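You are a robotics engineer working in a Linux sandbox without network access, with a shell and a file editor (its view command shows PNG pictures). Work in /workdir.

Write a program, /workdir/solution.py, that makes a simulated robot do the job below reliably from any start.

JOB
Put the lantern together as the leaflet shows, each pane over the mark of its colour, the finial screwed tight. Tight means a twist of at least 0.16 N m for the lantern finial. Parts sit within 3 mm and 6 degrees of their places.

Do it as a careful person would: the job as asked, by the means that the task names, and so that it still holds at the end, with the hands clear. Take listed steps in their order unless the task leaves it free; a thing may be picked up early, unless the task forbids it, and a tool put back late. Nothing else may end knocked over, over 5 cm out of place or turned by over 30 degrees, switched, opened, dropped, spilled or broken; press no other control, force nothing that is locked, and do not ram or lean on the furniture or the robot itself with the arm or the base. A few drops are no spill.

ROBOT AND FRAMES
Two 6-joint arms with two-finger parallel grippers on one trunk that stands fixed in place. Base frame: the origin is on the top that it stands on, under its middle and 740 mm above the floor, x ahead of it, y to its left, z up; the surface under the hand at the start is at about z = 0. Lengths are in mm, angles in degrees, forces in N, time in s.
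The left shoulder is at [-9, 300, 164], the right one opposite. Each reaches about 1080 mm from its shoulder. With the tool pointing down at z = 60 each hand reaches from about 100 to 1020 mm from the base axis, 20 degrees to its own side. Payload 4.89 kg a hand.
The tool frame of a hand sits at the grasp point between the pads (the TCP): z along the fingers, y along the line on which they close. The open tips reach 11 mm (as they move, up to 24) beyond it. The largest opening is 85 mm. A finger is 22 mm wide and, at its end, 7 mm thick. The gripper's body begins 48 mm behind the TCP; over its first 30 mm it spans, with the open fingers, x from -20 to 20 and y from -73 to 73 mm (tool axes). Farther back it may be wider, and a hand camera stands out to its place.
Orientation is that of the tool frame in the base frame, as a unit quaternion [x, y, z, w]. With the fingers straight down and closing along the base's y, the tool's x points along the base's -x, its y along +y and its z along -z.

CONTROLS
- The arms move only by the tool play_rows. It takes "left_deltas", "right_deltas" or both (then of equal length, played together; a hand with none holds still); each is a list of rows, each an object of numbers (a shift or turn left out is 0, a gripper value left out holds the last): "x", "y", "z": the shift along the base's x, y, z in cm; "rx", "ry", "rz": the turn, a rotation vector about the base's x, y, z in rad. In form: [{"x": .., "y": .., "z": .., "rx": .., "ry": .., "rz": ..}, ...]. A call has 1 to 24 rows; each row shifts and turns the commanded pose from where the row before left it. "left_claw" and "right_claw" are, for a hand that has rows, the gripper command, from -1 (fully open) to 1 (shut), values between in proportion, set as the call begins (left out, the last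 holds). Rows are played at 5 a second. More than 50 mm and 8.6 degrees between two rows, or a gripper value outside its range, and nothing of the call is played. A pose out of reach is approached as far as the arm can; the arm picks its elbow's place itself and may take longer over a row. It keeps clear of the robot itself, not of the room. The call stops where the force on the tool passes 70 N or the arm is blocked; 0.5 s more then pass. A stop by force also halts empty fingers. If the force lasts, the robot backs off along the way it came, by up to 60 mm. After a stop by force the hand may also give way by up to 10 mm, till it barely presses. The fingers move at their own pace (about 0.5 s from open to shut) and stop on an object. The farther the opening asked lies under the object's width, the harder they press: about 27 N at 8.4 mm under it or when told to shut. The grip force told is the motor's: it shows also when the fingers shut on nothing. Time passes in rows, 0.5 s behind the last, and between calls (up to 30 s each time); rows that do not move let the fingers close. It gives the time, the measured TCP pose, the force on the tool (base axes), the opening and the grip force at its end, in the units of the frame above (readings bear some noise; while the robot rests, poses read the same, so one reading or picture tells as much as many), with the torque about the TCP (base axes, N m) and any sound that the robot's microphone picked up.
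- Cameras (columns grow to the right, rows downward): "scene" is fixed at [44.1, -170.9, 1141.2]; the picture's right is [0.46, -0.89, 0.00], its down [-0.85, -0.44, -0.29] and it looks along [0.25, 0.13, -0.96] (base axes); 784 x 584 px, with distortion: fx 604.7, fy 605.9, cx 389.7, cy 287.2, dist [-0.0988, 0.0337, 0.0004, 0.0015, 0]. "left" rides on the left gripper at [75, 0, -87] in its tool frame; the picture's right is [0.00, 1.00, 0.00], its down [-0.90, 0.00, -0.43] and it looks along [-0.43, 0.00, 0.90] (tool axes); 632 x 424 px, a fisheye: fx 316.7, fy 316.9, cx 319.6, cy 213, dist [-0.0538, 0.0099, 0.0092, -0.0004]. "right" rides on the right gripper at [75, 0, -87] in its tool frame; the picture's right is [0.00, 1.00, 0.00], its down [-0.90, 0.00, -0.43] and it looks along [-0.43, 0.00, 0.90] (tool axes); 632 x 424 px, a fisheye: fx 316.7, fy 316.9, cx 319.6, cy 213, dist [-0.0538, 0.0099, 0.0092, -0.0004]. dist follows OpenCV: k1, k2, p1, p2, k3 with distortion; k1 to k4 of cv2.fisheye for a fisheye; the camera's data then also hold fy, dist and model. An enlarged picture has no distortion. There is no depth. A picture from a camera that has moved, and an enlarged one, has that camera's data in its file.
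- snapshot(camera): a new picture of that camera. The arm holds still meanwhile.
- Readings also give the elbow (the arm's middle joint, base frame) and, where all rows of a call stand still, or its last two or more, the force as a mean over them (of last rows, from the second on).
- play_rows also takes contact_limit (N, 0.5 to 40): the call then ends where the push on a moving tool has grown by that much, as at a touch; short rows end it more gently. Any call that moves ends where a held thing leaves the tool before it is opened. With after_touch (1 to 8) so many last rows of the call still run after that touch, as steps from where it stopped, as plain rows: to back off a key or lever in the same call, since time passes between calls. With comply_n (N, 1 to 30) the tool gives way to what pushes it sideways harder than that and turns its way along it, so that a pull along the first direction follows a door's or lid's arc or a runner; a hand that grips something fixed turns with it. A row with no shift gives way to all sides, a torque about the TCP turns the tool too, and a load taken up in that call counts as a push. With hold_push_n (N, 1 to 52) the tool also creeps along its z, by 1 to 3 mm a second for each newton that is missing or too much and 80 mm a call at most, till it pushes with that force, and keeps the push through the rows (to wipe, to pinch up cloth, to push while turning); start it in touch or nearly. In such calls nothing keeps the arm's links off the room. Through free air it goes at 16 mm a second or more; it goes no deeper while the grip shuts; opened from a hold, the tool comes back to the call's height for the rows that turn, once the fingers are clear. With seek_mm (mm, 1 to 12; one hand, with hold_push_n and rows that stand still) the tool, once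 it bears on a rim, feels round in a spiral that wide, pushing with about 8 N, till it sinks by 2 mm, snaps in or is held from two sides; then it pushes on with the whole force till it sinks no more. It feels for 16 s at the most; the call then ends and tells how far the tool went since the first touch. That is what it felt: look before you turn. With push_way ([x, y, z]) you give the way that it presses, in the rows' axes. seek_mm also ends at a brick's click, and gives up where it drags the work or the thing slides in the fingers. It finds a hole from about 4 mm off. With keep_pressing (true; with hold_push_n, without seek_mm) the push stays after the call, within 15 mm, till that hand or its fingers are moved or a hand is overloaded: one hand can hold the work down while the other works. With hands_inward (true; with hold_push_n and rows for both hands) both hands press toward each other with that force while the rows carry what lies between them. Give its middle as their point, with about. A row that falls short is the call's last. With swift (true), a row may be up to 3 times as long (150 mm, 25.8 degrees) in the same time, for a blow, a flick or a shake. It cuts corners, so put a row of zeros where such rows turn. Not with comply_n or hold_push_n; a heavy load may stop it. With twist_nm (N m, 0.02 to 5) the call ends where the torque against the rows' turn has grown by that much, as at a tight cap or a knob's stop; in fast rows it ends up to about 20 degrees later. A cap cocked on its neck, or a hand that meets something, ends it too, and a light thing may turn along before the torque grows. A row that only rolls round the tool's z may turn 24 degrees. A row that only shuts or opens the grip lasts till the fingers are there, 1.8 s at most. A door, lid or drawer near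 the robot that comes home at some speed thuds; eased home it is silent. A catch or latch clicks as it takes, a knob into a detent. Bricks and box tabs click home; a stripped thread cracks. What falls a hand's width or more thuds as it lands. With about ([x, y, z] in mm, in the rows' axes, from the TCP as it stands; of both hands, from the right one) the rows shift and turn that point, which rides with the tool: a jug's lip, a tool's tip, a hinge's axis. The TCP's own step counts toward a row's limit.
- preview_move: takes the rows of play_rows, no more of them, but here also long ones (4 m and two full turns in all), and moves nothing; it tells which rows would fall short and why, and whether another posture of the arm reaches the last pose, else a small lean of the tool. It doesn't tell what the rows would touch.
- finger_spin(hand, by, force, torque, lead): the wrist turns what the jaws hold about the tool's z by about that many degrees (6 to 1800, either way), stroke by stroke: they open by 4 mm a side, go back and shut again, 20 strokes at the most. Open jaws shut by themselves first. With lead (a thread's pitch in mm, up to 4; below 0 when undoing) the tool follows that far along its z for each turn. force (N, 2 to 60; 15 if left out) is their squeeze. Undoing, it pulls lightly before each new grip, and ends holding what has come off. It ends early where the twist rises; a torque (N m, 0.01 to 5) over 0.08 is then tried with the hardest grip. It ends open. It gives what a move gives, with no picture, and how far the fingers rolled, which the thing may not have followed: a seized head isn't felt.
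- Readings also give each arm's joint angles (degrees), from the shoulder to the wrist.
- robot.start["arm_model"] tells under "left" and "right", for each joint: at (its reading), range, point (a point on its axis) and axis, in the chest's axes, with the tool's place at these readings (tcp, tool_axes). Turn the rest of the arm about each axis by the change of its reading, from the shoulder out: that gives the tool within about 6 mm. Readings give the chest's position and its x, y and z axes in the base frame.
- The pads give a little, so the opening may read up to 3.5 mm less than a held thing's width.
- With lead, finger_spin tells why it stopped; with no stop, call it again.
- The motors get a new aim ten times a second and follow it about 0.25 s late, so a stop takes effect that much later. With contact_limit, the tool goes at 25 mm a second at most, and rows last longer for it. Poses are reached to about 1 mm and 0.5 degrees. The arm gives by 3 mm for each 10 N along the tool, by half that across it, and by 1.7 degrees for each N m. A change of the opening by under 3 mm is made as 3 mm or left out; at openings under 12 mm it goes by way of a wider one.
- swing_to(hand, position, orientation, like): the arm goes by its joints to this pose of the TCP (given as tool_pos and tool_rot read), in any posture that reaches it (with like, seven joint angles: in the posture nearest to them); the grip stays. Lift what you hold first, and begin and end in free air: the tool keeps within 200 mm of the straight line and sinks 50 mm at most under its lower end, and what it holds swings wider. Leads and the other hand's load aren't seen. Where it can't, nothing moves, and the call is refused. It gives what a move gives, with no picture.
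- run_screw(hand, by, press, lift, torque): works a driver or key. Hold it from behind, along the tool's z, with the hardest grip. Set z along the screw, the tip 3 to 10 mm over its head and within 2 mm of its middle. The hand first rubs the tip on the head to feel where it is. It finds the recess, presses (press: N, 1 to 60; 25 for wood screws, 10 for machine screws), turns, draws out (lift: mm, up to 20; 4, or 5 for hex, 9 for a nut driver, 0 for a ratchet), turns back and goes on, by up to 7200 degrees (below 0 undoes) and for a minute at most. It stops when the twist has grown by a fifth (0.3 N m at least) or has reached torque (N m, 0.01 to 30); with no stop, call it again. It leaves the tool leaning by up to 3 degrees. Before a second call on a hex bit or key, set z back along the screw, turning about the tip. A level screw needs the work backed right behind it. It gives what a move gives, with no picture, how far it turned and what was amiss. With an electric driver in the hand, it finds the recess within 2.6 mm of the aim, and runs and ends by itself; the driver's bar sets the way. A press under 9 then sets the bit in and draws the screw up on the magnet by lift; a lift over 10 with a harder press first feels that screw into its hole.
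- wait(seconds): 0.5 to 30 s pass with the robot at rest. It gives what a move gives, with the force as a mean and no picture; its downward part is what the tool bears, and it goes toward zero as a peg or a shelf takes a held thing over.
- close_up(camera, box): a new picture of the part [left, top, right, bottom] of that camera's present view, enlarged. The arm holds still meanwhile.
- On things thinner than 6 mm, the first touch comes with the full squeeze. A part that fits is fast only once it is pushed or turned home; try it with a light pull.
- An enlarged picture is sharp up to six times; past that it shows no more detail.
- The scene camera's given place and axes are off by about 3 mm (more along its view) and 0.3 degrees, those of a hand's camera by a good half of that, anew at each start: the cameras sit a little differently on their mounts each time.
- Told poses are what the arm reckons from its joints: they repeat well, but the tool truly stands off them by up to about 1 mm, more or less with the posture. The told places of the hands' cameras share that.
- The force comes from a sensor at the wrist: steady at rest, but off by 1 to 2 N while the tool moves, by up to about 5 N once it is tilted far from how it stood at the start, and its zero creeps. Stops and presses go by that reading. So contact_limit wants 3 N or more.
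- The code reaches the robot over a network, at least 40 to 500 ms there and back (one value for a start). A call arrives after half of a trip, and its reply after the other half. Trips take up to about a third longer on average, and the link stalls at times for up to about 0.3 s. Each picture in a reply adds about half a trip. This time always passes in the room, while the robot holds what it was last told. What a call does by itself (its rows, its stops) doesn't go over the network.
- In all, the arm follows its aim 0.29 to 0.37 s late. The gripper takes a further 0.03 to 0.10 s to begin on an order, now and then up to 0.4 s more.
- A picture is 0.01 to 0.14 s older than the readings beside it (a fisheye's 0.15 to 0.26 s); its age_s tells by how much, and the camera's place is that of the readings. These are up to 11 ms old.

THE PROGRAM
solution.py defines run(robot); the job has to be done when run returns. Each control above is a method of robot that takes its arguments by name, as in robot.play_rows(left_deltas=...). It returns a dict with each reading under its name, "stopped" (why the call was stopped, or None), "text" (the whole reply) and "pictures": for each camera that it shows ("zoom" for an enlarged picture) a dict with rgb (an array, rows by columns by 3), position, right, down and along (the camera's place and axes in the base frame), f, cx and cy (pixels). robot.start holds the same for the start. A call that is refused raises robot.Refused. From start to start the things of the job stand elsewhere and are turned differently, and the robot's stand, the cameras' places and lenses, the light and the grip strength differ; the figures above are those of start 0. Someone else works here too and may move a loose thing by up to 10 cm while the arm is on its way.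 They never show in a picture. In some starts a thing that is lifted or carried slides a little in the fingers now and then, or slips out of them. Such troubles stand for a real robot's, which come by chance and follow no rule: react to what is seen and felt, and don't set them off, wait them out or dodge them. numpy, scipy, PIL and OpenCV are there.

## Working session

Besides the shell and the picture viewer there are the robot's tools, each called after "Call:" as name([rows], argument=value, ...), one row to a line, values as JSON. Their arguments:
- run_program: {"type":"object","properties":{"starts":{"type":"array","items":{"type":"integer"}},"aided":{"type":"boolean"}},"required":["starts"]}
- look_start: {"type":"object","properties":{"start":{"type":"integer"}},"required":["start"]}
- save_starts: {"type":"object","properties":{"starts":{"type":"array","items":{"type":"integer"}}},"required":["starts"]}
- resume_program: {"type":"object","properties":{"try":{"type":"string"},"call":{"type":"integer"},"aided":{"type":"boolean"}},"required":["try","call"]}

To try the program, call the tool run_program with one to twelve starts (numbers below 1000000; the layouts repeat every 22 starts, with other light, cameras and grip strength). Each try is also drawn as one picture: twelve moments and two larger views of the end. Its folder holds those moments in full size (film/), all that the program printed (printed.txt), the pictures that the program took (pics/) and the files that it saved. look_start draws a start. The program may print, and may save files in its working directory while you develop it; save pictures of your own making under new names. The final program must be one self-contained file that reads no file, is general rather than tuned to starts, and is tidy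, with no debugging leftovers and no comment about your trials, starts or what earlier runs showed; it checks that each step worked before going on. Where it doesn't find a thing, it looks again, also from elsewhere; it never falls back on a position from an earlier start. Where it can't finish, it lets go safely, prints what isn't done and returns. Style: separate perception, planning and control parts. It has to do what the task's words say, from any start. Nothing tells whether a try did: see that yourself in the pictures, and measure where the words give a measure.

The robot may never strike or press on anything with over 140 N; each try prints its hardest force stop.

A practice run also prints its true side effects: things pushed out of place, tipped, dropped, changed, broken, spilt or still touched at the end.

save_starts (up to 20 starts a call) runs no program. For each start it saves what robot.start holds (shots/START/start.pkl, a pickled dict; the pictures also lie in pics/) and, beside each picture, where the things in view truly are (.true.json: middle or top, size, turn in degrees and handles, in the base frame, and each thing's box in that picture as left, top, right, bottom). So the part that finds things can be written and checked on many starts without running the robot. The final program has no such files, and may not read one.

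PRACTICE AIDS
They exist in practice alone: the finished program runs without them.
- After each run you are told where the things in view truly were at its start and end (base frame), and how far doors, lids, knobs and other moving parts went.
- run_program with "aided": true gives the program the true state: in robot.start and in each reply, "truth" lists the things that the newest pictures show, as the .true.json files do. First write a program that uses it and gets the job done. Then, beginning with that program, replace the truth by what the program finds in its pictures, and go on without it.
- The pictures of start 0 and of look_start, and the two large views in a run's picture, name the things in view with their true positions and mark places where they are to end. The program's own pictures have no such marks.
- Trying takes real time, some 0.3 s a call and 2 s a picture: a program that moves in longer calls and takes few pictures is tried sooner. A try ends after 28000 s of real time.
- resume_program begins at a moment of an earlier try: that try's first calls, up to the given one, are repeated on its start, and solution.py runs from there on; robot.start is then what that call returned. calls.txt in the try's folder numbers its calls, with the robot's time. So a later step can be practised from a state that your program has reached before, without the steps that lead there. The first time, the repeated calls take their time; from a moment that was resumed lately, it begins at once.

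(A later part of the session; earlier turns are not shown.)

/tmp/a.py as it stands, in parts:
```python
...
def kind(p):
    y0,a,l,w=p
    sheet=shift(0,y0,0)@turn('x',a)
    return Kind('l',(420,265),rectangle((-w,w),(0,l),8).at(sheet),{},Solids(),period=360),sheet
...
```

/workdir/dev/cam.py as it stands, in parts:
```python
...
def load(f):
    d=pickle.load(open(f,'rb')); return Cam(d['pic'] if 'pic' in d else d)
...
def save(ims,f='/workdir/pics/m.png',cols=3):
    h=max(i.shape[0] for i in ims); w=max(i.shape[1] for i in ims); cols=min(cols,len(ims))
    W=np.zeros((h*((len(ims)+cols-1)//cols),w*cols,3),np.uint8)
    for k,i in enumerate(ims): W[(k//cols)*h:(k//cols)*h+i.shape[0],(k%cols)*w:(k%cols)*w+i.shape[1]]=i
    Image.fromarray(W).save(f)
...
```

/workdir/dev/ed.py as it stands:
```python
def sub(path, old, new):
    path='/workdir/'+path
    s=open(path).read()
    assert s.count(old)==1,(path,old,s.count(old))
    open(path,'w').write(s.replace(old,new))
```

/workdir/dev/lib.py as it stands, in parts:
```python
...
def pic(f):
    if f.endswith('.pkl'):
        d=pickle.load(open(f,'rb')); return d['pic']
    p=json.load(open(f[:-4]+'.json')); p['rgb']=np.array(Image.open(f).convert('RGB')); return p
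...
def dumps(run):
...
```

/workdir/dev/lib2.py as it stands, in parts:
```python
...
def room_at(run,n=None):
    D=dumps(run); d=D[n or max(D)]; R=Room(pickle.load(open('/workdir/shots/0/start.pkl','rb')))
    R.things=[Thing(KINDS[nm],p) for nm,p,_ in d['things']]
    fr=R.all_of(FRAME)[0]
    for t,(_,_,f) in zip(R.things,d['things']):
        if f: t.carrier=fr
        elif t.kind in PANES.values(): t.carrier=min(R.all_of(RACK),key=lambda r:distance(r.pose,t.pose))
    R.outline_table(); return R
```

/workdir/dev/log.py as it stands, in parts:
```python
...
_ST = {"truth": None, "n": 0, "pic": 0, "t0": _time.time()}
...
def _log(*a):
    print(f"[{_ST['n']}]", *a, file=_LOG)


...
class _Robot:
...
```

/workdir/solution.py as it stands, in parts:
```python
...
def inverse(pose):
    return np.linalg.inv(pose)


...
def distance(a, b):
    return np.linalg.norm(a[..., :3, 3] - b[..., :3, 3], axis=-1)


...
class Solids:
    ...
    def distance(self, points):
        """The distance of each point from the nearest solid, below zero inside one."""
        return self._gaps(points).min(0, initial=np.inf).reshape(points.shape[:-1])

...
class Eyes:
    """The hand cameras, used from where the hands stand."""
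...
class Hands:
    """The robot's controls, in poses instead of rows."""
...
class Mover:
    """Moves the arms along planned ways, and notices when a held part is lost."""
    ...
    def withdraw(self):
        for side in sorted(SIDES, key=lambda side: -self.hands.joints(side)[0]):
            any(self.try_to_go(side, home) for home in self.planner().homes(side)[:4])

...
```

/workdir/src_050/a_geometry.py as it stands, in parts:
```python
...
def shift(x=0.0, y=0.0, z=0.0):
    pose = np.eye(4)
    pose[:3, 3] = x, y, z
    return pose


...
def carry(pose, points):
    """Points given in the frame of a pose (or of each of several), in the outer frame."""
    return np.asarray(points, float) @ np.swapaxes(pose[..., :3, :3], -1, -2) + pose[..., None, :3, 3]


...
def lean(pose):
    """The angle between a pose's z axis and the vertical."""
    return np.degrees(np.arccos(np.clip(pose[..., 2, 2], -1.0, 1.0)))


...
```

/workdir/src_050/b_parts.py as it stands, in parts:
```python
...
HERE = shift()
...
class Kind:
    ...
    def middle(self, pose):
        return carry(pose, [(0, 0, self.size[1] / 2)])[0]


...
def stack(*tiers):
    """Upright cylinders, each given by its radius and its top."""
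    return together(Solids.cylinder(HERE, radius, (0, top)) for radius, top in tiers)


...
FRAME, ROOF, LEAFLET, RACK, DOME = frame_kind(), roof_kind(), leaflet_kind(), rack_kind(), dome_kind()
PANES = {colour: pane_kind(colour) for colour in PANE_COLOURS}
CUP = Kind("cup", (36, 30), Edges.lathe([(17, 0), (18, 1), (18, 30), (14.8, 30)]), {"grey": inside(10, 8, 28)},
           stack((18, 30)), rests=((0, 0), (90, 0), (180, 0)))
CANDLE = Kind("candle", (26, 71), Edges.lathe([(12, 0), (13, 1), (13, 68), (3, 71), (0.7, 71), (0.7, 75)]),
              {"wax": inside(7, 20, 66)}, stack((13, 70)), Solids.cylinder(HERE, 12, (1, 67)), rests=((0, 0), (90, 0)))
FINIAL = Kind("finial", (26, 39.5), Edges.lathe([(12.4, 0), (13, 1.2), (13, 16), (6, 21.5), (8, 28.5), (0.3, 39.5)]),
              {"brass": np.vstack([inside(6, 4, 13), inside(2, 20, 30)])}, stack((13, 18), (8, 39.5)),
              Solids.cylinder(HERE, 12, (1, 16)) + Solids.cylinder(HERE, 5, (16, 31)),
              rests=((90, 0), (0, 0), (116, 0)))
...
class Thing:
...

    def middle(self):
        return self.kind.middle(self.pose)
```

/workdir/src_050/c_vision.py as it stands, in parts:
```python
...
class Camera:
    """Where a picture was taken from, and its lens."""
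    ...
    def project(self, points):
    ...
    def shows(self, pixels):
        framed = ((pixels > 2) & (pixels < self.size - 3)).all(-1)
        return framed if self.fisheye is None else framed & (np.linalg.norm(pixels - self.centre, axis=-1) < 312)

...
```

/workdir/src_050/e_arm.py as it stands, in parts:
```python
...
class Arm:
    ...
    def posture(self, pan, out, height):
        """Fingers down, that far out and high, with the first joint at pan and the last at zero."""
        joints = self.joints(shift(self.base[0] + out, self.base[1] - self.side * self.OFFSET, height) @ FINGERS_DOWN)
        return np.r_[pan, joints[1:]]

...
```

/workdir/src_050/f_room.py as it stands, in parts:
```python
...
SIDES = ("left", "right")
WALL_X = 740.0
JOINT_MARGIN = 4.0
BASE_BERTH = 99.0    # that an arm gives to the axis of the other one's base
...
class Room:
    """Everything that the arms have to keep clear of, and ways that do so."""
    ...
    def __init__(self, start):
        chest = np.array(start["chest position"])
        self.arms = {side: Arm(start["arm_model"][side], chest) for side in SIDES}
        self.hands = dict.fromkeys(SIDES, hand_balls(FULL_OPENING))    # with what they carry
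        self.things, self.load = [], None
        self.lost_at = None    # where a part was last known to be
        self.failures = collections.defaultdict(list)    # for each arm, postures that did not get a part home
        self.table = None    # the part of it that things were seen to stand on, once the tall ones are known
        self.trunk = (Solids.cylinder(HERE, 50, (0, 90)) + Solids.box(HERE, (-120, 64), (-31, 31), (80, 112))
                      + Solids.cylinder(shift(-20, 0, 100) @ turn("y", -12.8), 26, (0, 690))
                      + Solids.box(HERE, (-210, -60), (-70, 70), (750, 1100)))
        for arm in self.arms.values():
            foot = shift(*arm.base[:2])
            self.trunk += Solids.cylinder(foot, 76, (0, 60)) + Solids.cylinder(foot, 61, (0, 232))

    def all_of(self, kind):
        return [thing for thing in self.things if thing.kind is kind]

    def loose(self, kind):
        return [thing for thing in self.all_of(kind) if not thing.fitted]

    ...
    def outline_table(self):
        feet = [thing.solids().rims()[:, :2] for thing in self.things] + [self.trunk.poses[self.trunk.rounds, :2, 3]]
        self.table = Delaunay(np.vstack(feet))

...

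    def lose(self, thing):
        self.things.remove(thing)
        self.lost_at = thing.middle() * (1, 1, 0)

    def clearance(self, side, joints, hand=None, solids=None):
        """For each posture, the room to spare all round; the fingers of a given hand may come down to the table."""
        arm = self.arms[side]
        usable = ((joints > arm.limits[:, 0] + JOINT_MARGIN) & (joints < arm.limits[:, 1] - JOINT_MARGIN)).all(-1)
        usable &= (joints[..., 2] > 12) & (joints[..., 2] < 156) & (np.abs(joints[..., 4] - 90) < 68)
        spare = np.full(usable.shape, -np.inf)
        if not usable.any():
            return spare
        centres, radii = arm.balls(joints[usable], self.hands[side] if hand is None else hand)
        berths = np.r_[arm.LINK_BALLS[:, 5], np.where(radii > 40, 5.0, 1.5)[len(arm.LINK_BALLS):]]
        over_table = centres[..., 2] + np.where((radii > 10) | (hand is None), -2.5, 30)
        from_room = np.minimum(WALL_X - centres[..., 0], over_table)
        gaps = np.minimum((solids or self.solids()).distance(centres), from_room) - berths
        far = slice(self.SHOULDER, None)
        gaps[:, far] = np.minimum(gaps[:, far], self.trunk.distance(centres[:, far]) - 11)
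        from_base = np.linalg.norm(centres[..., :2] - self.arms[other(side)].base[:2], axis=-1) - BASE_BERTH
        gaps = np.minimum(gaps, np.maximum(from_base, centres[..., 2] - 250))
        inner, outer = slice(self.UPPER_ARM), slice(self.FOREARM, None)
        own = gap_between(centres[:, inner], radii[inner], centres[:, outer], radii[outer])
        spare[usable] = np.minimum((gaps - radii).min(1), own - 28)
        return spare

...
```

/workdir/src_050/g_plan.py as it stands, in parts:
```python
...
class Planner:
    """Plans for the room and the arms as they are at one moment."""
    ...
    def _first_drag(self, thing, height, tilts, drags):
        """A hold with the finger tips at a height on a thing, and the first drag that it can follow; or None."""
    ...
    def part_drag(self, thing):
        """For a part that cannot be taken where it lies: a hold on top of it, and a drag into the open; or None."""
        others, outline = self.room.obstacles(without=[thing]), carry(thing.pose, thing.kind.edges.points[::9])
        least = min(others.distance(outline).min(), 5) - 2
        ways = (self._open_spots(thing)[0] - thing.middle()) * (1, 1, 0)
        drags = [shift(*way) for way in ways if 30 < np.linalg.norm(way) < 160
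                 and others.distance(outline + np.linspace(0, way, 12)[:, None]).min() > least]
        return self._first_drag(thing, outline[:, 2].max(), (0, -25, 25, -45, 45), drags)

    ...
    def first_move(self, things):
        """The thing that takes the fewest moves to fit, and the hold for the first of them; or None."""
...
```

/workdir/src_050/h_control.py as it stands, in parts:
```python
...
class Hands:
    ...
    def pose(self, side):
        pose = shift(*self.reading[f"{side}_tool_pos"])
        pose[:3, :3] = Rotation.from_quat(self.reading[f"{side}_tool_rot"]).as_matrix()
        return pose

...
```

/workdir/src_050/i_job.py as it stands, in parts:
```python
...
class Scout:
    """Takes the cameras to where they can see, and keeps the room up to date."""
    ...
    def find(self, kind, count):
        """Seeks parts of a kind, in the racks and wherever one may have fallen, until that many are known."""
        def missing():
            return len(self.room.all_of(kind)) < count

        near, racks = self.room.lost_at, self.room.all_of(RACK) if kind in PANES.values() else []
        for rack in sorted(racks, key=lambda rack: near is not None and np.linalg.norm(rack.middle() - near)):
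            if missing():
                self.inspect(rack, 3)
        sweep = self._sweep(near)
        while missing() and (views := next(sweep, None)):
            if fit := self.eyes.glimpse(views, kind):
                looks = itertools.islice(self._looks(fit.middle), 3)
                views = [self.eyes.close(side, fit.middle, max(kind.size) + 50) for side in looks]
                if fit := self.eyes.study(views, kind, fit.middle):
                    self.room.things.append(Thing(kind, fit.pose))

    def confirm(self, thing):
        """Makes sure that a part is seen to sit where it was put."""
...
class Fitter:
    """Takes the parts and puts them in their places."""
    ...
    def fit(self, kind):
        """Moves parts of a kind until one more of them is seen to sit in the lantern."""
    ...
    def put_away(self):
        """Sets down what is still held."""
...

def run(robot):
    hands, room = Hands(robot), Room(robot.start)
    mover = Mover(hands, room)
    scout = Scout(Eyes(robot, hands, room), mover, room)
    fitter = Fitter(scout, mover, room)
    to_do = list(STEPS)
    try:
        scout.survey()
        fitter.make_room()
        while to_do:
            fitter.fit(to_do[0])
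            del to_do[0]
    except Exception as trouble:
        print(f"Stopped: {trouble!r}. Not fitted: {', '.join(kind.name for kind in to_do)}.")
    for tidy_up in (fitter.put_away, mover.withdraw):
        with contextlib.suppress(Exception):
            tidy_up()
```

```bash
cd /workdir; sed -n '/^\[429\]/,/^\[486\]/p' runs/050_start425/log.txt | cut -c1-200 | head -70
cat > dev/t40.py <<'EOF'
exec(open('/workdir/dev/lib2.py').read())
R=room_at('runs/050_start425',858)
for t in R.things: print(t.kind.name,t.middle().round(),round(float(lean(t.pose))),t.fitted, carry(t.pose,t.kind.edges.points)[:,0].max().round())
post={sd:R.arms[sd].posture(-20,380,380) for sd in SIDES}
for W in (740,760,770,775):
    WALL_X=W
    P=Planner(R,post)
    for d in R.loose(DOME):
        t0=time.time(); mv=P.first_move([d]); dr=P.part_drag(d)
        print(W,d.middle().round(),mv and (mv[1].side,180-lean(mv[1].pose@mv[1].grip)),dr and (dr[0].side,180-lean(dr[0].pose@dr[0].grip),dr[1][:2,3].round()),round(time.time()-t0))
EOF
python3 dev/t40.py
```

```text
[429]   STOP play_rows stopped in row 8 (left hand): the held thing left the tool; the commanded pose is now the measured one None
[430]   grip 0 -> 0.0
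[430]   !try_to_go Setback it slipped out of the fingers
[430]   !_place Setback it slipped out of the fingers
[434]   fallen1 dome [413.1, -542.2, 24.2] yaw36.4 lean106.3 s0.32 p0.96 v1.00 m-15 bad pic434 err[-334.9, -414.2, 5.2] T(yaw150 tilt140)
[435]   fallen1 dome [348.7, -541.6, 23.8] yaw36.2 lean117.0 s0.45 p0.97 v1.00 m7 bad pic435 err[-399.3, -413.6, 4.8] T(yaw150 tilt140)
[436]   fallen1 dome [384.0, -702.9, 21.0] yaw149.6 lean128.5 s0.51 p0.98 v1.00 m17 GOOD pic436 err[-364.0, -574.9, 2.0] T(yaw150 tilt140)
[445]   fallen3 dome [399.9, -711.2, 22.7] yaw-44.9 lean81.9 s0.23 p0.97 v1.00 m-28 bad pic439 err[-348.1, -583.2, 3.7] T(yaw150 tilt140)
[445]   fallen3 dome [395.8, -695.0, 26.4] yaw44.9 lean77.0 s0.17 p0.97 v1.00 m-40 bad pic442 err[-352.2, -567.0, 7.4] T(yaw150 tilt140)
[445]   fallen3 dome [366.5, -718.8, 23.7] yaw134.7 lean107.1 s0.19 p0.86 v1.00 m-34 bad pic445 err[-381.5, -590.8, 4.7] T(yaw150 tilt140)
[449]   fallen1 dome [217.2, -508.5, 24.7] yaw-134.1 lean70.2 s0.47 p0.70 v1.00 m14 bad pic449 err[-530.8, -380.5, 5.7] T(yaw150 tilt140)
[450]   fallen1 dome [482.6, -547.5, 25.9] yaw-0.0 lean93.9 s0.36 p1.00 v1.00 m-11 bad pic450 err[-265.4, -419.5, 6.9] T(yaw150 tilt140)
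[451]   fallen1 dome [-104.7, 329.8, 25.0] yaw170.2 lean47.2 s0.63 p0.97 v0.76 m43 GOOD pic451 err[-852.7, 457.8, 6.0] T(yaw150 tilt140)
[460]   fallen3 dome [-117.0, 322.6, 26.4] yaw41.3 lean113.0 s0.28 p0.45 v1.00 m-15 bad pic454 err[-865.0, 450.6, 7.4] T(yaw150 tilt140)
[460]   fallen3 dome [-122.7, 319.3, 27.5] yaw-44.2 lean93.0 s0.23 p0.45 v1.00 m-15 bad pic457 err[-870.7, 447.3, 8.5] T(yaw150 tilt140)
[460]   fallen3 dome [-114.7, 323.9, 28.4] yaw179.7 lean84.0 s0.25 p0.46 v1.00 m-14 bad pic460 err[-862.7, 451.9, 9.4] T(yaw150 tilt140)
[463]   fallen1 dome [745.8, -129.1, 19.9] yaw122.2 lean141.9 s0.91 p1.00 v1.00 m198 GOOD pic463 err[-2.2, -1.1, 0.9] T(yaw150 tilt140)
[464]   fallen1 dome [431.4, -523.8, 24.1] yaw0.4 lean104.5 s0.39 p0.99 v1.00 m-3 bad pic464 err[-316.6, -395.8, 5.1] T(yaw150 tilt140)
[465]   fallen1 dome [226.8, -516.7, 21.1] yaw0.1 lean127.8 s0.38 p0.62 v1.00 m-3 bad pic465 err[-521.2, -388.7, 2.1] T(yaw150 tilt140)
[473]   fallen3 dome [746.8, -128.8, 18.6] yaw131.0 lean140.4 s0.97 p0.99 v1.00 m176 GOOD pic468 err[-1.2, -0.8, -0.4] T(yaw150 tilt140)
[473]   fallen3 dome [746.7, -128.8, 18.6] yaw144.6 lean140.4 s0.96 p1.00 v1.00 m175 GOOD pic471 err[-1.3, -0.8, -0.4] T(yaw150 tilt140)
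[473]   fallen3 dome [746.7, -128.7, 18.6] yaw112.0 lean140.6 s0.97 p0.99 v1.00 m177 GOOD pic473 err[-1.3, -0.7, -0.4] T(yaw150 tilt140)
[473] PICK none
[480]   measure dome [747.4, -128.4, 18.6] yaw114.2 lean140.6 s1.00 p1.00 v1.00 m189 GOOD pic480 err[-0.6, -0.4, -0.4] T(yaw150 tilt140)
[480] DRAG none
[480] PICK none
[480] CLEAR none
[484]   fallen1 dome [387.9, -545.2, 25.7] yaw-142.7 lean66.7 s0.34 p1.00 v1.00 m-8 bad pic484 err[-360.1, -417.2, 6.7] T(yaw150 tilt140)
[485]   fallen1 dome [348.9, -541.7, 24.2] yaw37.6 lean114.7 s0.41 p0.97 v1.00 m1 bad pic485 err[-399.1, -413.7, 5.2] T(yaw150 tilt140)
[486]   fallen1 dome [475.1, -547.9, 24.4] yaw-179.0 lean110.5 s0.40 p0.97 v1.00 m0 bad pic486 err[-272.9, -419.9, 5.4] T(yaw150 tilt140)
leaflet [532. 320. 127.] 0 False 595.0
frame [242. 172.  58.] 0 False 298.0
rack [279. -23.  14.] 0 False 317.0
rack [193. 382.  14.] 0 False 251.0
finial [84. -4. 13.] 90 False 105.0
cup [242. 172.  39.] 0 True 260.0
candle [242. 172.  65.] 0 True 255.0
red pane [304. 178.  70.] 0 True 308.0
red pane [180. 166.  70.] 0 True 184.0
yellow pane [202. 124.  70.] 0 True 219.0
yellow pane [282. 220.  70.] 0 True 298.0
green pane [248. 110.  70.] 0 True 268.0
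green pane [236. 234.  70.] 0 True 256.0
blue pane [290. 132.  70.] 0 True 304.0
blue pane [194. 211.  70.] 0 True 209.0
roof [242. 172. 168.] 0 True 317.0
dome [ 747. -128.   19.] 141 False 770.0
740 [ 747. -128.   19.] None None 22
760 [ 747. -128.   19.] None None 22
770 [ 747. -128.   19.] None ('right', np.float64(45.0), array([-137.,  -72.])) 22
775 [ 747. -128.   19.] None ('right', np.float64(24.99999999999997), array([-137.,  -72.])) 22
```

```bash
cd /workdir; sed -n 1,80p src/c_vision.py | grep -n "def \|class "; grep -n "class Camera" -A45 src/a_geometry.py src/c_vision.py | head -70; ls -d runs/050_* runs/049_* runs/048_*
```

```text
5:def band(values, low, high, soft):
9:class Camera:
12:    def __init__(self, picture):
22:    def eye(self):
25:    def project(self, points):
34:    def shows(self, pixels):
38:    def scale(self, point):
44:class View(Camera):
50:    def __init__(self, side, picture, correction, grey, balls):
62:    def _slopes(picture):
66:    def colour(self, name):
72:    def _colour(self, name):
src/c_vision.py:9:class Camera:
src/c_vision.py-10-    """Where a picture was taken from, and its lens."""
src/c_vision.py-11-
src/c_vision.py-12-    def __init__(self, picture):
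src/c_vision.py-13-        self.pose = shift(*picture["position"])
src/c_vision.py-14-        axes = np.array([picture[name] for name in ("right", "down", "along")]).T
src/c_vision.py-15-        self.pose[:3, :3] = Rotation.from_matrix(axes).as_matrix()
src/c_vision.py-16-        self.focal = np.array([picture["f"], picture.get("fy", picture["f"])])
src/c_vision.py-17-        self.centre = np.array([picture["cx"], picture["cy"]])
src/c_vision.py-18-        self.fisheye = picture["dist"] if picture.get("model") == "fisheye" else None
src/c_vision.py-19-        self.size = np.array(picture["rgb"].shape[1::-1])
src/c_vision.py-20-
src/c_vision.py-21-    @property
src/c_vision.py-22-    def eye(self):
src/c_vision.py-23-        return self.pose[:3, 3]
src/c_vision.py-24-
src/c_vision.py-25-    def project(self, points):
src/c_vision.py-26-        local = (points - self.eye) @ self.pose[:3, :3]
src/c_vision.py-27-        if self.fisheye is None:
src/c_vision.py-28-            return local[..., :2] / np.maximum(local[..., 2:], 1e-3) * self.focal + self.centre
src/c_vision.py-29-        off = np.hypot(local[..., :1], local[..., 1:2]) + 1e-9
src/c_vision.py-30-        angle = np.minimum(np.arctan2(off, local[..., 2:]), 1.5)
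src/c_vision.py-31-        stretch = np.polyval([*self.fisheye[::-1], 1.0], angle ** 2)
src/c_vision.py-32-        return local[..., :2] / off * angle * stretch * self.focal + self.centre
src/c_vision.py-33-
src/c_vision.py-34-    def shows(self, pixels):
src/c_vision.py-35-        framed = ((pixels > 2) & (pixels < self.size - 3)).all(-1)
src/c_vision.py-36-        return framed if self.fisheye is None else framed & (np.linalg.norm(pixels - self.centre, axis=-1) < 312)
src/c_vision.py-37-
src/c_vision.py-38-    def scale(self, point):
src/c_vision.py-39-        """Pixels to the mm at a point."""
src/c_vision.py-40-        way = point - self.eye
src/c_vision.py-41-        return self.focal[0] / max(way @ self.pose[:3, 2] if self.fisheye is None else np.linalg.norm(way), 20.0)
src/c_vision.py-42-
src/c_vision.py-43-
src/c_vision.py-44-class View(Camera):
src/c_vision.py-45-    """A picture with its colours and edges, and what stands in the way in it."""
src/c_vision.py-46-
src/c_vision.py-47-    HUES = {"red": (-25, 19, 0.45), "yellow": (38, 60, 0.56), "green": (65, 180, 0.25), "blue": (-155, -90, 0.2),
src/c_vision.py-48-            "brass": (31, 52, 0.55), "copper": (10, 28, 0.45), "wood": (22, 44, 0.28)}
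src/c_vision.py-49-
src/c_vision.py-50-    def __init__(self, side, picture, correction, grey, balls):
src/c_vision.py-51-        super().__init__(picture)
src/c_vision.py-52-        self.side, self.calibrated = side, correction is not None
src/c_vision.py-53-        self.pose = self.pose @ correction if self.calibrated else self.pose
src/c_vision.py-54-        self.balls = balls[np.linalg.norm(balls[:, :3] - self.eye, axis=1) > balls[:, 3] + 5]
runs/048_start404
runs/048_start405
runs/048_start406
runs/048_start407
runs/048_start408
runs/048_start409
runs/048_start410
runs/048_start411
runs/048_start412
runs/048_start413
runs/048_start414
runs/048_start415
runs/049_start1034
runs/049_start1035
runs/049_start1036
runs/049_start1037
runs/049_start1038
runs/049_start1039
runs/049_start1040
runs/049_start1041
runs/049_start1042
runs/049_start1043
runs/049_start1044
runs/050_start416
runs/050_start417
runs/050_start418
runs/050_start419
runs/050_start420
runs/050_start421
runs/050_start422
runs/050_start423
runs/050_start424
runs/050_start425
runs/050_start428
runs/050_start433
```

```bash
cd /workdir; cat > dev/t41.py <<'EOF'
exec(open('/workdir/dev/lib2.py').read())
ims=[]
xs=np.arange(-250,950,4.); ys=np.arange(-1100,1100,4.)
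P=np.stack([*np.meshgrid(xs,ys),np.zeros((len(ys),len(xs)))],-1)
for run in sys.argv[1:]:
    D=dumps(run); acc=[]
    for n,d in list(D.items())[:40]:
        p=pic(d['file'])
        if p.get('model')!='fisheye': continue
        c=Camera(p); px=c.project(P); ok=c.shows(px)&(px[...,1]<270)&(np.linalg.norm(P-c.eye,axis=-1)<1100)
        im=cv2.remap(p['rgb'],px[...,0].astype('f4'),px[...,1].astype('f4'),cv2.INTER_LINEAR).astype(float); im[~ok]=np.nan; acc.append(im)
    im=np.nan_to_num(np.nanmedian(acc,0)).astype('u1').copy()
    for x,col in ((740,(0,255,0)),(800,(255,0,255))):
        im[::4,int((x+250)/4)]=col
    ims.append(im)
Image.fromarray(np.hstack(ims)).save('/workdir/dev/o.png')
EOF
python3 dev/t41.py runs/050_start416 runs/050_start417 runs/050_start418 runs/050_start419 runs/050_start420 runs/050_start425 2>&1 | grep -v -i warn
```

```text
  im=np.nan_to_num(np.nanmedian(acc,0)).astype('u1').copy()
```

View /workdir/dev/o.png

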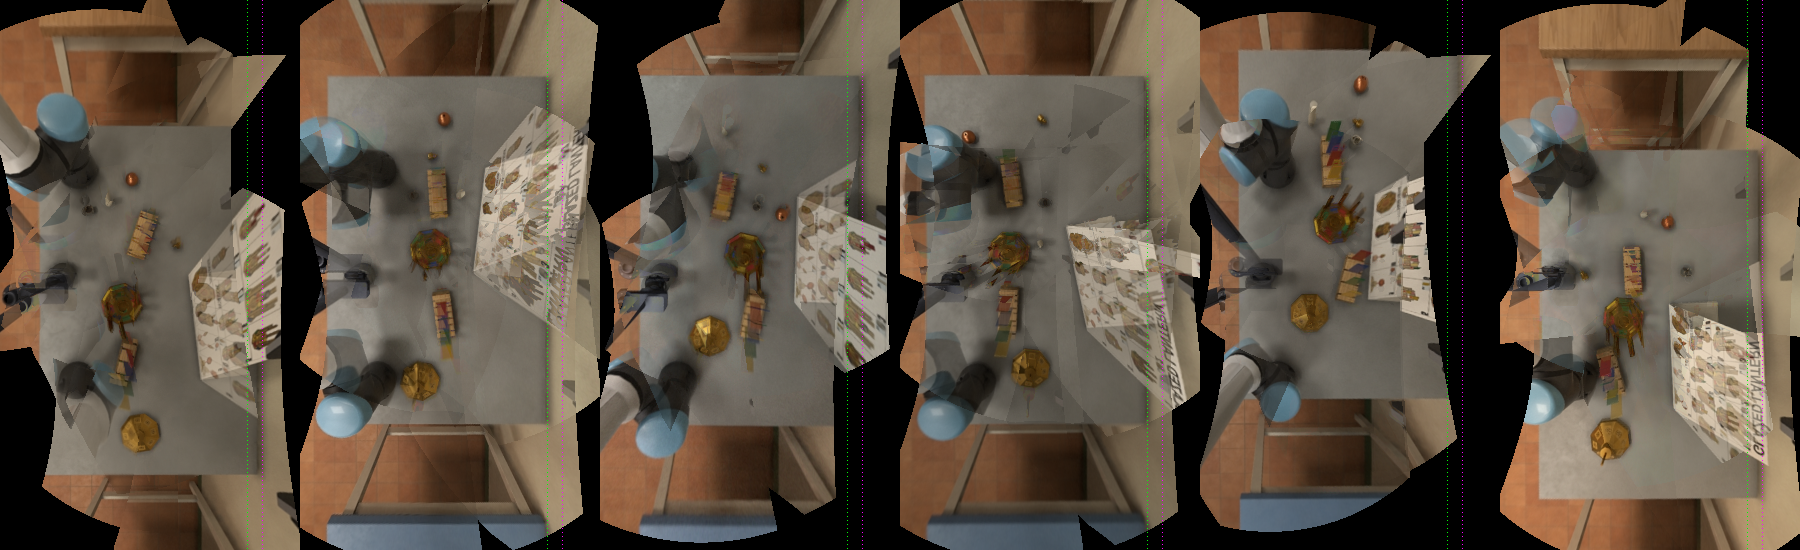

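```bash
cd /workdir; ls dev; grep -n "calibration" runs/050_start425/log.txt; sed -n 470,476p runs/050_start425/calls.txt; cat build.sh; sed -n '/^def hints/,/^def search(/p' src/c_vision.py
```

```text
base.py
cal0.pkl
cam.py
candles.pkl
collect1.py
drawlog.py
drops.py
ed.py
exp1.py
exp10.py
exp11.py
exp12.py
exp13.py
exp14.py
exp2.py
exp3.py
exp4.py
exp5.py
exp6.py
exp7.py
exp8.py
exp9.py
exp_common.py
fit_220_105.npy
fit_220_126.npy
fit_220_148.npy
fit_220_171.npy
fit_220_192.npy
fit_220_83.npy
fit_222_103.npy
fit_222_124.npy
fit_222_145.npy
fit_222_167.npy
fit_222_213.npy
fit_222_233.npy
fit_222_270.npy
fit_222_290.npy
fit_224_117.npy
fit_224_139.npy
fit_224_161.npy
fit_224_184.npy
fit_224_203.npy
fit_224_226.npy
fit_224_249.npy
fit_224_272.npy
fit_224_293.npy
fit_224_313.npy
fit_224_74.npy
fit_224_95.npy
fit_226_118.npy
fit_226_138.npy
fit_226_77.npy
fit_226_99.npy
kin.py
lay0.py
layouts.json
lg.sh
lib.py
lib2.py
lib3.py
log.py
lq.sh
m2.py
o.png
ov.py
par.sh
plan_view.py
racks.pkl
refit.py
research.py
rev.py
rsum.py
show.py
sinks.py
slist.py
srev.py
start0.py
t1.py
t10.py
t11.py
t12.py
t13.py
t14.py
t15.py
t16.py
t17.py
t18.py
t19.py
t2.py
t20.py
t21.py
t22.py
t23.py
t24.py
t25.py
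t26.py
t27.py
t28.py
t29.py
t3.py
t30.py
t31.py
t32.py
t33.py
t34.py
t35.py
t36.py
t37.py
t38.py
t4.py
t40.py
t41.py
t42.py
t43.py
t44.py
t45.py
t46.py
t5.py
t6.py
t7.py
t9.py
t_kin.py
t_prev.py
tmp_parts.py
14:[25] calibration [-1.43, 0.84, 1.26, -0.05, 0.01, 0.01] [243.0, 172.3, 0.0]
18:[37] calibration [0.77, -0.21, -2.96, -0.01, 0.1, 0.05] [242.0, 172.6, -0.2]
470 1426.1 s play_rows
471 1426.2 s close_up
472 1430.4 s play_rows
473 1430.5 s close_up
474 1463.9 s play_rows
475 1467.0 s play_rows
476 1471.0 s play_rows
#!/bin/bash
cd /workdir && cat src/[a-z]_*.py "$@" > solution.py && python3 -c "import ast;ast.parse(open('solution.py').read())"
def hints(view, kind, screen, fallen):
    """Where a wide view has a patch of the kind's colour and size on the bare table: (clearness, point) pairs."""
    colour, size, *_ = PATCHES[kind]
    cells = CELLS + (RACK.size[1] + 6 if fallen else np.vstack(list(kind.paint.values()))[:, 2].mean()) * UP
    pixels, width = view.project(cells), size / CELL
    clearness = ndimage.gaussian_filter(view.at(view.colour(colour), pixels), width / 3, mode="constant")
    if kind is not LEAFLET:
        clutter = 1 - view.at(view.colour("table"), pixels)
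        around = 2 * ndimage.gaussian_filter(clutter, 1.2 * width) - ndimage.gaussian_filter(clutter, 0.85 * width)
        clearness *= 1.1 - np.clip(around, 0, 1)
    peaks = (clearness == ndimage.maximum_filter(clearness, int(width))) & (clearness > 0.08)
    peaks &= fallen or kind is LEAFLET or table_cells(view)
    seen = view.open_to(cells[peaks], screen) & (screen.distance(cells[peaks]) > 4)
    return list(zip(clearness[peaks][seen], cells[peaks][seen]))


def table_grey(picture):
    """The colour that the table has in a wide picture."""
    camera = Camera(picture)
    pixels = camera.project(spread(np.arange(100, 500, 10), np.arange(-450, 450, 10), [0]))
    columns, rows = pixels[camera.shows(pixels)].astype(int).T
    colours = picture["rgb"][rows, columns].astype(float)
    saturation = np.ptp(colours, axis=1) / (colours.max(1) + 1)
    return np.median(colours[saturation <= np.percentile(saturation, 60)], axis=0)
```

```bash
cd /workdir; grep -n "CELLS" src/c_vision.py | head -3; cat > /tmp/e.py <<'EOF'
exec(open('/workdir/dev/ed.py').read())
sub('src/f_room.py','WALL_X = 740.0\n','NEAREST_WALL, FARTHEST_WALL = 740.0, 790.0\n')
sub('src/f_room.py','''        self.table = None ''','''        self.wall = NEAREST_WALL    # how far ahead the room is known to be free
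        self.table = None ''')
sub('src/f_room.py','WALL_X - centres','self.wall - centres')
sub('src/f_room.py','''    def lose(self, thing):
''','''    def recover(self, thing):
        """Notes a part that was missing; as far as it has rolled, there is no wall."""
        self.things.append(thing)
        self.wall = np.clip(thing.outline()[:, 0].max(), self.wall, FARTHEST_WALL)

    def lose(self, thing):
''')
sub('src/b_parts.py','''    def middle(self):
        return self.kind.middle(self.pose)
''','''    def middle(self):
        return self.kind.middle(self.pose)

    def outline(self):
        return carry(self.pose, self.kind.edges.points[::9])
''')
sub('src/g_plan.py','carry(thing.pose, thing.kind.edges.points[::9])','thing.outline()')
sub('src/i_job.py','''                    self.room.things.append(Thing(kind, fit.pose))

    def confirm''','''                    self.room.recover(Thing(kind, fit.pose))

    def confirm''')
EOF
python3 /tmp/e.py; grep -n WALL src/*.py
cat > dev/mkresume.py <<'EOF'
# python3 dev/mkresume.py run n KIND... -> dev/resumed.py : continues a logged run from its picture n
exec(open('/workdir/dev/lib2.py').read())
import re
run,n=sys.argv[1],int(sys.argv[2]); kinds=sys.argv[3:]
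D=dumps(run); d=D[max(k for k in D if k<=n)]
st=pickle.load(open('/workdir/shots/0/start.pkl','rb'))
lens={s:{k:v for k,v in json.load(open(f'{run}/pics/000_{s}.json')).items()} for s in SIDES}
corr={}
for e in D.values():
    if e['n']>n: break
    c=inverse(Camera(pic(e['file'])).pose)@e['pose']
    if np.abs(c-HERE).max()>1e-4: corr[e['side']]=c.tolist()
things=[(a,b.tolist(),c) for a,b,c in d['things']]
open('/workdir/dev/resumed.py','w').write(f'''

def run(robot):
    robot = _Robot(robot)
    start = dict(robot.start); start["arm_model"] = {json.loads(json.dumps(st["arm_model"],default=lambda a:a.tolist()))!r}
    start["chest position"] = {list(map(float,st["chest position"]))!r}
    start["pictures"] = {{side: robot.snapshot(camera=side)["pictures"][side] for side in SIDES}}
    start.update({{k: v for k, v in robot.wait(seconds=0.5).items() if k != "pictures"}})
    robot.start = start
    hands, room = Hands(robot), Room(start)
    kinds = {{k.name: k for k in [FRAME, ROOF, LEAFLET, RACK, DOME, CUP, CANDLE, FINIAL, *PANES.values()]}}
    saved = {things!r}
    room.things = [Thing(kinds[a], np.array(b)) for a, b, c in saved]
    for t, (_, _, f) in zip(room.things, saved):
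        if f: t.carrier = room.all_of(FRAME)[0]
        elif t.kind in PANES.values(): t.carrier = min(room.all_of(RACK), key=lambda r: distance(r.pose, t.pose))
    room.outline_table()
    room.lost_at = np.array([700.0, -120, 0])
    mover = Mover(hands, room)
    eyes = Eyes(robot, hands, room)
    eyes.corrections = {{k: np.array(v) for k, v in {corr!r}.items()}}
    eyes.greys = {{k: np.array(v) for k, v in {({e['side']:e['grey'].tolist() for e in D.values()})!r}.items()}}
    scout = Scout(eyes, mover, room)
    fitter = Fitter(scout, mover, room)
    for kind in [{", ".join(kinds)}]:
        try:
            fitter.fit(kind)
            _log(f"DONE {{kind.name}}")
        except Stuck as e:
            print(f"FAILED {{kind.name}} {{e}}")
            break
    fitter.put_away()
    mover.withdraw()
    _log(f"END t={{_time.time() - _ST['t0']:.0f}}")
''')
EOF
python3 dev/mkresume.py runs/050_start425 472 DOME FINIAL; ./build.sh dev/log.py dev/resumed.py; grep -c . solution.py
```

```text
332:CELLS = np.stack(np.meshgrid(np.arange(-150, 780, CELL), np.arange(-850, 850, CELL), 0.0), -1)[:, :, 0]
337:    bare = ndimage.binary_opening(view.at(view.colour("table"), view.project(CELLS)) > 0.5, iterations=8)
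347:    cells = CELLS + (RACK.size[1] + 6 if fallen else np.vstack(list(kind.paint.values()))[:, 2].mean()) * UP
src/f_room.py:6:NEAREST_WALL, FARTHEST_WALL = 740.0, 790.0
src/f_room.py:52:        self.wall = NEAREST_WALL    # how far ahead the room is known to be free
src/f_room.py:121:        self.wall = np.clip(thing.outline()[:, 0].max(), self.wall, FARTHEST_WALL)
1847
```

Call:
resume_program(try="runs/050_start425", call=472, aided=true)

```text
start 425: the program ran to its end; ended at 3104 s after 377 calls; force stops 0; side effects: none; picture: runs/051_start425/film.png
truly, at the start (base frame, mm): lantern frame middle [243.0, 174.0, 58.0], turned -86.0 degrees; lantern pane middle [280.0, 3.0, 58.0], turned -3.0 degrees; lantern pane middle [187.0, 360.0, 58.0], turned -16.0 degrees; lantern roof middle [193.0, 654.0, 61.0], turned 84.0 degrees; lantern pane middle [174.0, 313.0, 58.0], turned -16.0 degrees; lantern pane middle [282.0, 51.0, 58.0], turned -3.0 degrees; lantern candle middle [324.0, -238.0, 36.0], turned 141.0 degrees; lantern pane middle [200.0, 406.0, 58.0], turned -16.0 degrees; lantern pane middle [278.0, -45.0, 58.0], turned -3.0 degrees; lantern pane middle [213.0, 452.0, 58.0], turned -16.0 degrees; candle cup middle [489.0, -9.0, 15.0], turned -163.0 degrees; lantern dome middle [416.0, -206.0, 17.0], turned 170.0 degrees; lantern pane middle [275.0, -93.0, 58.0], turned -3.0 degrees; lantern finial middle [85.0, -2.0, 13.0], turned -136.0 degrees; leaflet middle [530.0, 323.0, 133.0], turned -93.0 degrees; pane holder middle [279.0, -21.0, 14.0], turned -93.0 degrees
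truly, at the end (base frame, mm): lantern frame middle [241.0, 173.0, 58.0], turned -85.0 degrees; lantern pane middle [193.0, 213.0, 70.0], turned -130.0 degrees; lantern roof middle [241.0, 173.0, 168.0], turned 5.0 degrees; lantern pane middle [202.0, 125.0, 70.0], turned -40.0 degrees; lantern pane middle [235.0, 234.0, 70.0], turned -175.0 degrees; lantern pane middle [281.0, 221.0, 70.0], turned -40.0 degrees; lantern dome middle [748.0, -128.0, 19.0], turned 150.0 degrees; lantern pane middle [248.0, 111.0, 70.0], turned 5.0 degrees; lantern finial middle [85.0, -2.0, 13.0], turned -136.0 degrees; leaflet middle [530.0, 323.0, 133.0], turned -93.0 degrees
FAILED dome no dome is to be found where it can be taken
```

```bash
cd /workdir; grep -v "fallen1" runs/051_start425/log.txt | cut -c1-200 | head -60
```

```text
[14]   fallen3 dome [746.8, -128.5, 19.0] yaw102.8 lean140.4 s0.95 p1.00 v1.00 m172 GOOD pic9 err[-1.2, -0.5, 0.0] T(yaw150 tilt140)
[14]   fallen3 dome [746.8, -128.6, 19.0] yaw130.1 lean140.2 s0.95 p0.99 v1.00 m169 GOOD pic12 err[-1.2, -0.6, -0.0] T(yaw150 tilt140)
[14]   fallen3 dome [746.8, -128.6, 19.0] yaw137.6 lean140.1 s0.96 p0.99 v1.00 m172 GOOD pic14 err[-1.2, -0.6, -0.0] T(yaw150 tilt140)
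[14] PICK none
[21]   measure dome [746.8, -128.5, 19.0] yaw104.2 lean140.4 s0.96 p1.00 v1.00 m154 GOOD pic21 err[-1.2, -0.5, 0.0] T(yaw150 tilt140)
[21] DRAG none
[21] PICK none
[21] CLEAR none
[73]   fallen3 dome [733.4, -119.9, 46.1] yaw50.6 lean21.5 s0.41 p0.99 v1.00 m3 bad pic68 err[-14.6, 8.1, 27.1] T(yaw150 tilt140)
[73]   fallen3 dome [738.8, -113.6, 40.2] yaw179.9 lean175.9 s0.39 p0.85 v1.00 m-2 bad pic71 err[-9.2, 14.4, 21.2] T(yaw150 tilt140)
[73]   fallen3 dome [747.2, -128.5, 18.3] yaw127.0 lean141.2 s0.89 p0.00 v0.62 m16 bad pic73 err[-0.8, -0.5, -0.7] T(yaw150 tilt140)
[119]   fallen3 dome [-110.0, 664.1, 24.4] yaw-0.1 lean87.7 s0.21 p0.47 v1.00 m-18 bad pic114 err[-858.0, 792.1, 5.4] T(yaw150 tilt140)
[119]   fallen3 dome [-110.1, 671.3, 25.3] yaw148.9 lean77.3 s0.24 p0.36 v1.00 m-13 bad pic117 err[-858.1, 799.3, 6.3] T(yaw150 tilt140)
[119]   fallen3 dome [-110.1, 666.1, 25.8] yaw-9.9 lean82.6 s0.25 p0.45 v1.00 m-17 bad pic119 err[-858.1, 794.1, 6.8] T(yaw150 tilt140)
[134]   fallen3 dome [706.8, -113.3, 25.9] yaw-30.2 lean85.7 s0.05 p0.00 v0.97 m-9 bad pic127 err[-41.2, 14.7, 6.9] T(yaw150 tilt140)
[134]   fallen3 dome [734.5, -94.2, 24.1] yaw100.1 lean86.1 s0.17 p0.00 v0.64 m-5 bad pic131 err[-13.5, 33.8, 5.1] T(yaw150 tilt140)
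[134]   fallen3 dome [712.7, -110.1, 25.8] yaw144.9 lean86.7 s0.06 p0.00 v0.93 m-9 bad pic134 err[-35.3, 17.9, 6.8] T(yaw150 tilt140)
[147]   fallen3 dome [324.7, -573.1, 24.4] yaw132.5 lean93.0 s0.22 p0.73 v1.00 m-23 bad pic142 err[-423.3, -445.1, 5.4] T(yaw150 tilt140)
[147]   fallen3 dome [327.9, -572.2, 23.5] yaw-46.3 lean91.2 s0.22 p0.68 v1.00 m-24 bad pic145 err[-420.1, -444.2, 4.5] T(yaw150 tilt140)
[147]   fallen3 dome [306.9, -552.6, 25.7] yaw-42.0 lean79.5 s0.17 p0.51 v1.00 m-22 bad pic147 err[-441.1, -424.6, 6.7] T(yaw150 tilt140)
[175]   measure dome [747.1, -128.8, 19.0] yaw129.0 lean140.4 s0.92 p1.00 v1.00 m141 GOOD pic175 err[-0.9, -0.8, 0.0] T(yaw150 tilt140)
[175] DRAG none
[175] PICK none
[175] CLEAR none
[179]   measure dome [746.9, -129.0, 19.0] yaw128.2 lean140.4 s0.94 p1.00 v1.00 m142 GOOD pic179 err[-1.1, -1.0, 0.0] T(yaw150 tilt140)
[179] DRAG none
[179] PICK none
[179] CLEAR none
[193]   fallen3 dome [-108.8, 61.6, 23.1] yaw46.4 lean110.4 s0.25 p0.53 v1.00 m-16 bad pic187 err[-856.8, 189.6, 4.1] T(yaw150 tilt140)
[193]   fallen3 dome [-103.7, 81.4, 21.2] yaw67.0 lean118.0 s0.28 p0.48 v1.00 m-14 bad pic190 err[-851.7, 209.4, 2.2] T(yaw150 tilt140)
[193]   fallen3 dome [-106.6, 79.5, 25.1] yaw-117.1 lean52.5 s0.33 p0.49 v1.00 m-9 bad pic193 err[-854.6, 207.5, 6.1] T(yaw150 tilt140)
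[219]   fallen3 dome [744.2, -123.4, 29.3] yaw86.8 lean56.4 s0.50 p0.94 v0.69 m17 GOOD pic213 err[-3.8, 4.6, 10.3] T(yaw150 tilt140)
[219]   fallen3 dome [744.2, -124.7, 23.4] yaw122.5 lean95.2 s0.72 p0.57 v0.33 m12 GOOD pic216 err[-3.8, 3.3, 4.4] T(yaw150 tilt140)
[219]   fallen3 dome [745.3, -123.3, 26.5] yaw87.6 lean84.4 s0.63 p0.87 v0.52 m19 GOOD pic219 err[-2.7, 4.7, 7.5] T(yaw150 tilt140)
[238]   fallen3 dome [498.0, -524.6, 26.2] yaw45.1 lean77.8 s0.40 p0.81 v1.00 m0 bad pic232 err[-250.0, -396.6, 7.2] T(yaw150 tilt140)
[238]   fallen3 dome [494.8, -524.6, 24.6] yaw137.0 lean82.1 s0.39 p0.81 v1.00 m-2 bad pic235 err[-253.2, -396.6, 5.6] T(yaw150 tilt140)
[238]   fallen3 dome [504.9, -530.9, 25.1] yaw-77.1 lean77.6 s0.28 p0.79 v1.00 m-17 bad pic238 err[-243.1, -402.9, 6.1] T(yaw150 tilt140)
[252]   fallen3 dome [297.1, 198.1, 48.5] yaw28.6 lean126.9 s0.61 p0.21 v0.23 m4 bad pic245 err[-450.9, 326.1, 29.5] T(yaw150 tilt140)
[252]   fallen3 dome [291.7, 193.7, 24.1] yaw-107.3 lean53.8 s0.41 p0.00 v0.20 m0 bad pic248 err[-456.3, 321.7, 5.1] T(yaw150 tilt140)
[252]   fallen3 dome [295.6, 187.0, 49.8] yaw-175.8 lean126.5 s0.52 p0.44 v0.46 m9 GOOD pic252 err[-452.4, 315.0, 30.8] T(yaw150 tilt140)
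[285]   fallen3 dome [708.6, -133.1, 25.6] yaw175.2 lean112.1 s0.15 p0.00 v0.79 m-7 bad pic278 err[-39.4, -5.1, 6.6] T(yaw150 tilt140)
[285]   fallen3 dome [724.8, -138.7, 19.9] yaw59.1 lean39.2 s0.15 p0.00 v0.76 m-9 bad pic282 err[-23.2, -10.7, 0.9] T(yaw150 tilt140)
[285]   fallen3 dome [717.3, -133.3, 24.6] yaw169.2 lean109.9 s0.12 p0.15 v0.61 m-10 bad pic285 err[-30.7, -5.3, 5.6] T(yaw150 tilt140)
[305]   fallen3 dome [146.0, -558.0, 26.1] yaw55.5 lean128.4 s0.32 p0.31 v1.00 m-7 bad pic298 err[-602.0, -430.0, 7.1] T(yaw150 tilt140)
[305]   fallen3 dome [151.3, -561.7, 22.4] yaw-136.7 lean74.8 s0.37 p0.33 v1.00 m-3 bad pic301 err[-596.7, -433.7, 3.4] T(yaw150 tilt140)
[305]   fallen3 dome [127.7, -587.7, 25.6] yaw131.8 lean97.6 s0.20 p0.42 v0.90 m-18 bad pic305 err[-620.3, -459.7, 6.6] T(yaw150 tilt140)
[322]   fallen3 dome [-120.8, -94.5, 19.3] yaw-2.8 lean114.1 s0.29 p0.45 v1.00 m-13 bad pic316 err[-868.8, 33.5, 0.3] T(yaw150 tilt140)
[322]   fallen3 dome [-125.1, -94.1, 23.8] yaw2.8 lean87.1 s0.23 p0.45 v1.00 m-16 bad pic319 err[-873.1, 33.9, 4.8] T(yaw150 tilt140)
[322]   fallen3 dome [-120.0, -91.6, 19.0] yaw-130.6 lean108.4 s0.26 p0.39 v1.00 m-15 bad pic322 err[-868.0, 36.4, 0.0] T(yaw150 tilt140)
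[346]   fallen3 dome [318.9, -545.6, 20.3] yaw128.3 lean97.0 s0.34 p0.82 v1.00 m-8 bad pic341 err[-429.1, -417.6, 1.3] T(yaw150 tilt140)
[346]   fallen3 dome [335.1, -548.7, 22.4] yaw-47.9 lean87.9 s0.35 p0.84 v1.00 m-9 bad pic344 err[-412.9, -420.7, 3.4] T(yaw150 tilt140)
[346]   fallen3 dome [325.9, -550.0, 20.6] yaw91.1 lean103.1 s0.28 p0.85 v1.00 m-19 bad pic346 err[-422.1, -422.0, 1.6] T(yaw150 tilt140)
[375]   measure dome [746.8, -129.1, 19.0] yaw127.9 lean140.4 s0.95 p1.00 v1.00 m151 GOOD pic375 err[-1.2, -1.1, -0.0] T(yaw150 tilt140)
[375] DRAG none
[375] PICK none
[375] CLEAR none
[375]   !_choose Stuck no dome is to be found where it can be taken
[375]   !fit Stuck no dome is to be found where it can be taken
[377] END t=3654
```

```bash
cd /workdir; cat > dev/t47.py <<'EOF'
exec(open('/workdir/dev/lib2.py').read())
R=room_at('runs/050_start425',858)
d=R.loose(DOME)[0]
print('outline', d.outline()[:,0].max(), 'all', carry(d.pose,d.kind.edges.points)[:,0].max())
post={sd:R.arms[sd].posture(-20,380,380) for sd in SIDES}
R.wall=d.outline()[:,0].max()
P=Planner(R,post)
ways=[shift(-80,0),shift(-60,-40)]
for tilts in ((45,-45),(35,-35),(55,-55)):
    t0=time.time(); dr=P._first_drag(d,d.outline()[:,2].max(),tilts,ways)
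    print(tilts,dr and (dr[0].side,round(float(180-lean(dr[0].pose@dr[0].grip))),dr[1][:2,3].round()),round(time.time()-t0))
for W in (766,768,769,770,772):
    R.wall=W; dr=Planner(R,post).part_drag(d); print(W,dr and (dr[0].side,round(float(180-lean(dr[0].pose@dr[0].grip))),dr[1][:2,3].round()))
EOF
timeout 200 python3 dev/t47.py; grep -n "def heading" -A6 src/a_geometry.py
```

```text
outline 770.3299166518777 all 770.4099834744018
(45, -45) ('right', 45, array([-80.,   0.])) 0
(35, -35) ('right', 35, array([-80.,   0.])) 0
(55, -55) ('right', 55, array([-80.,   0.])) 0
766 ('right', 45, array([-137.,  -72.]))
768 ('right', 45, array([-137.,  -72.]))
769 ('right', 45, array([-137.,  -72.]))
770 ('right', 45, array([-137.,  -72.]))
772 ('right', 25, array([-137.,  -72.]))
70:def heading(pose, column=0):
71-    return np.degrees(np.arctan2(pose[1, column], pose[0, column]))
72-
73-
74-def lean(pose):
75-    """The angle between a pose's z axis and the vertical."""
76-    return np.degrees(np.arccos(np.clip(pose[..., 2, 2], -1.0, 1.0)))
```

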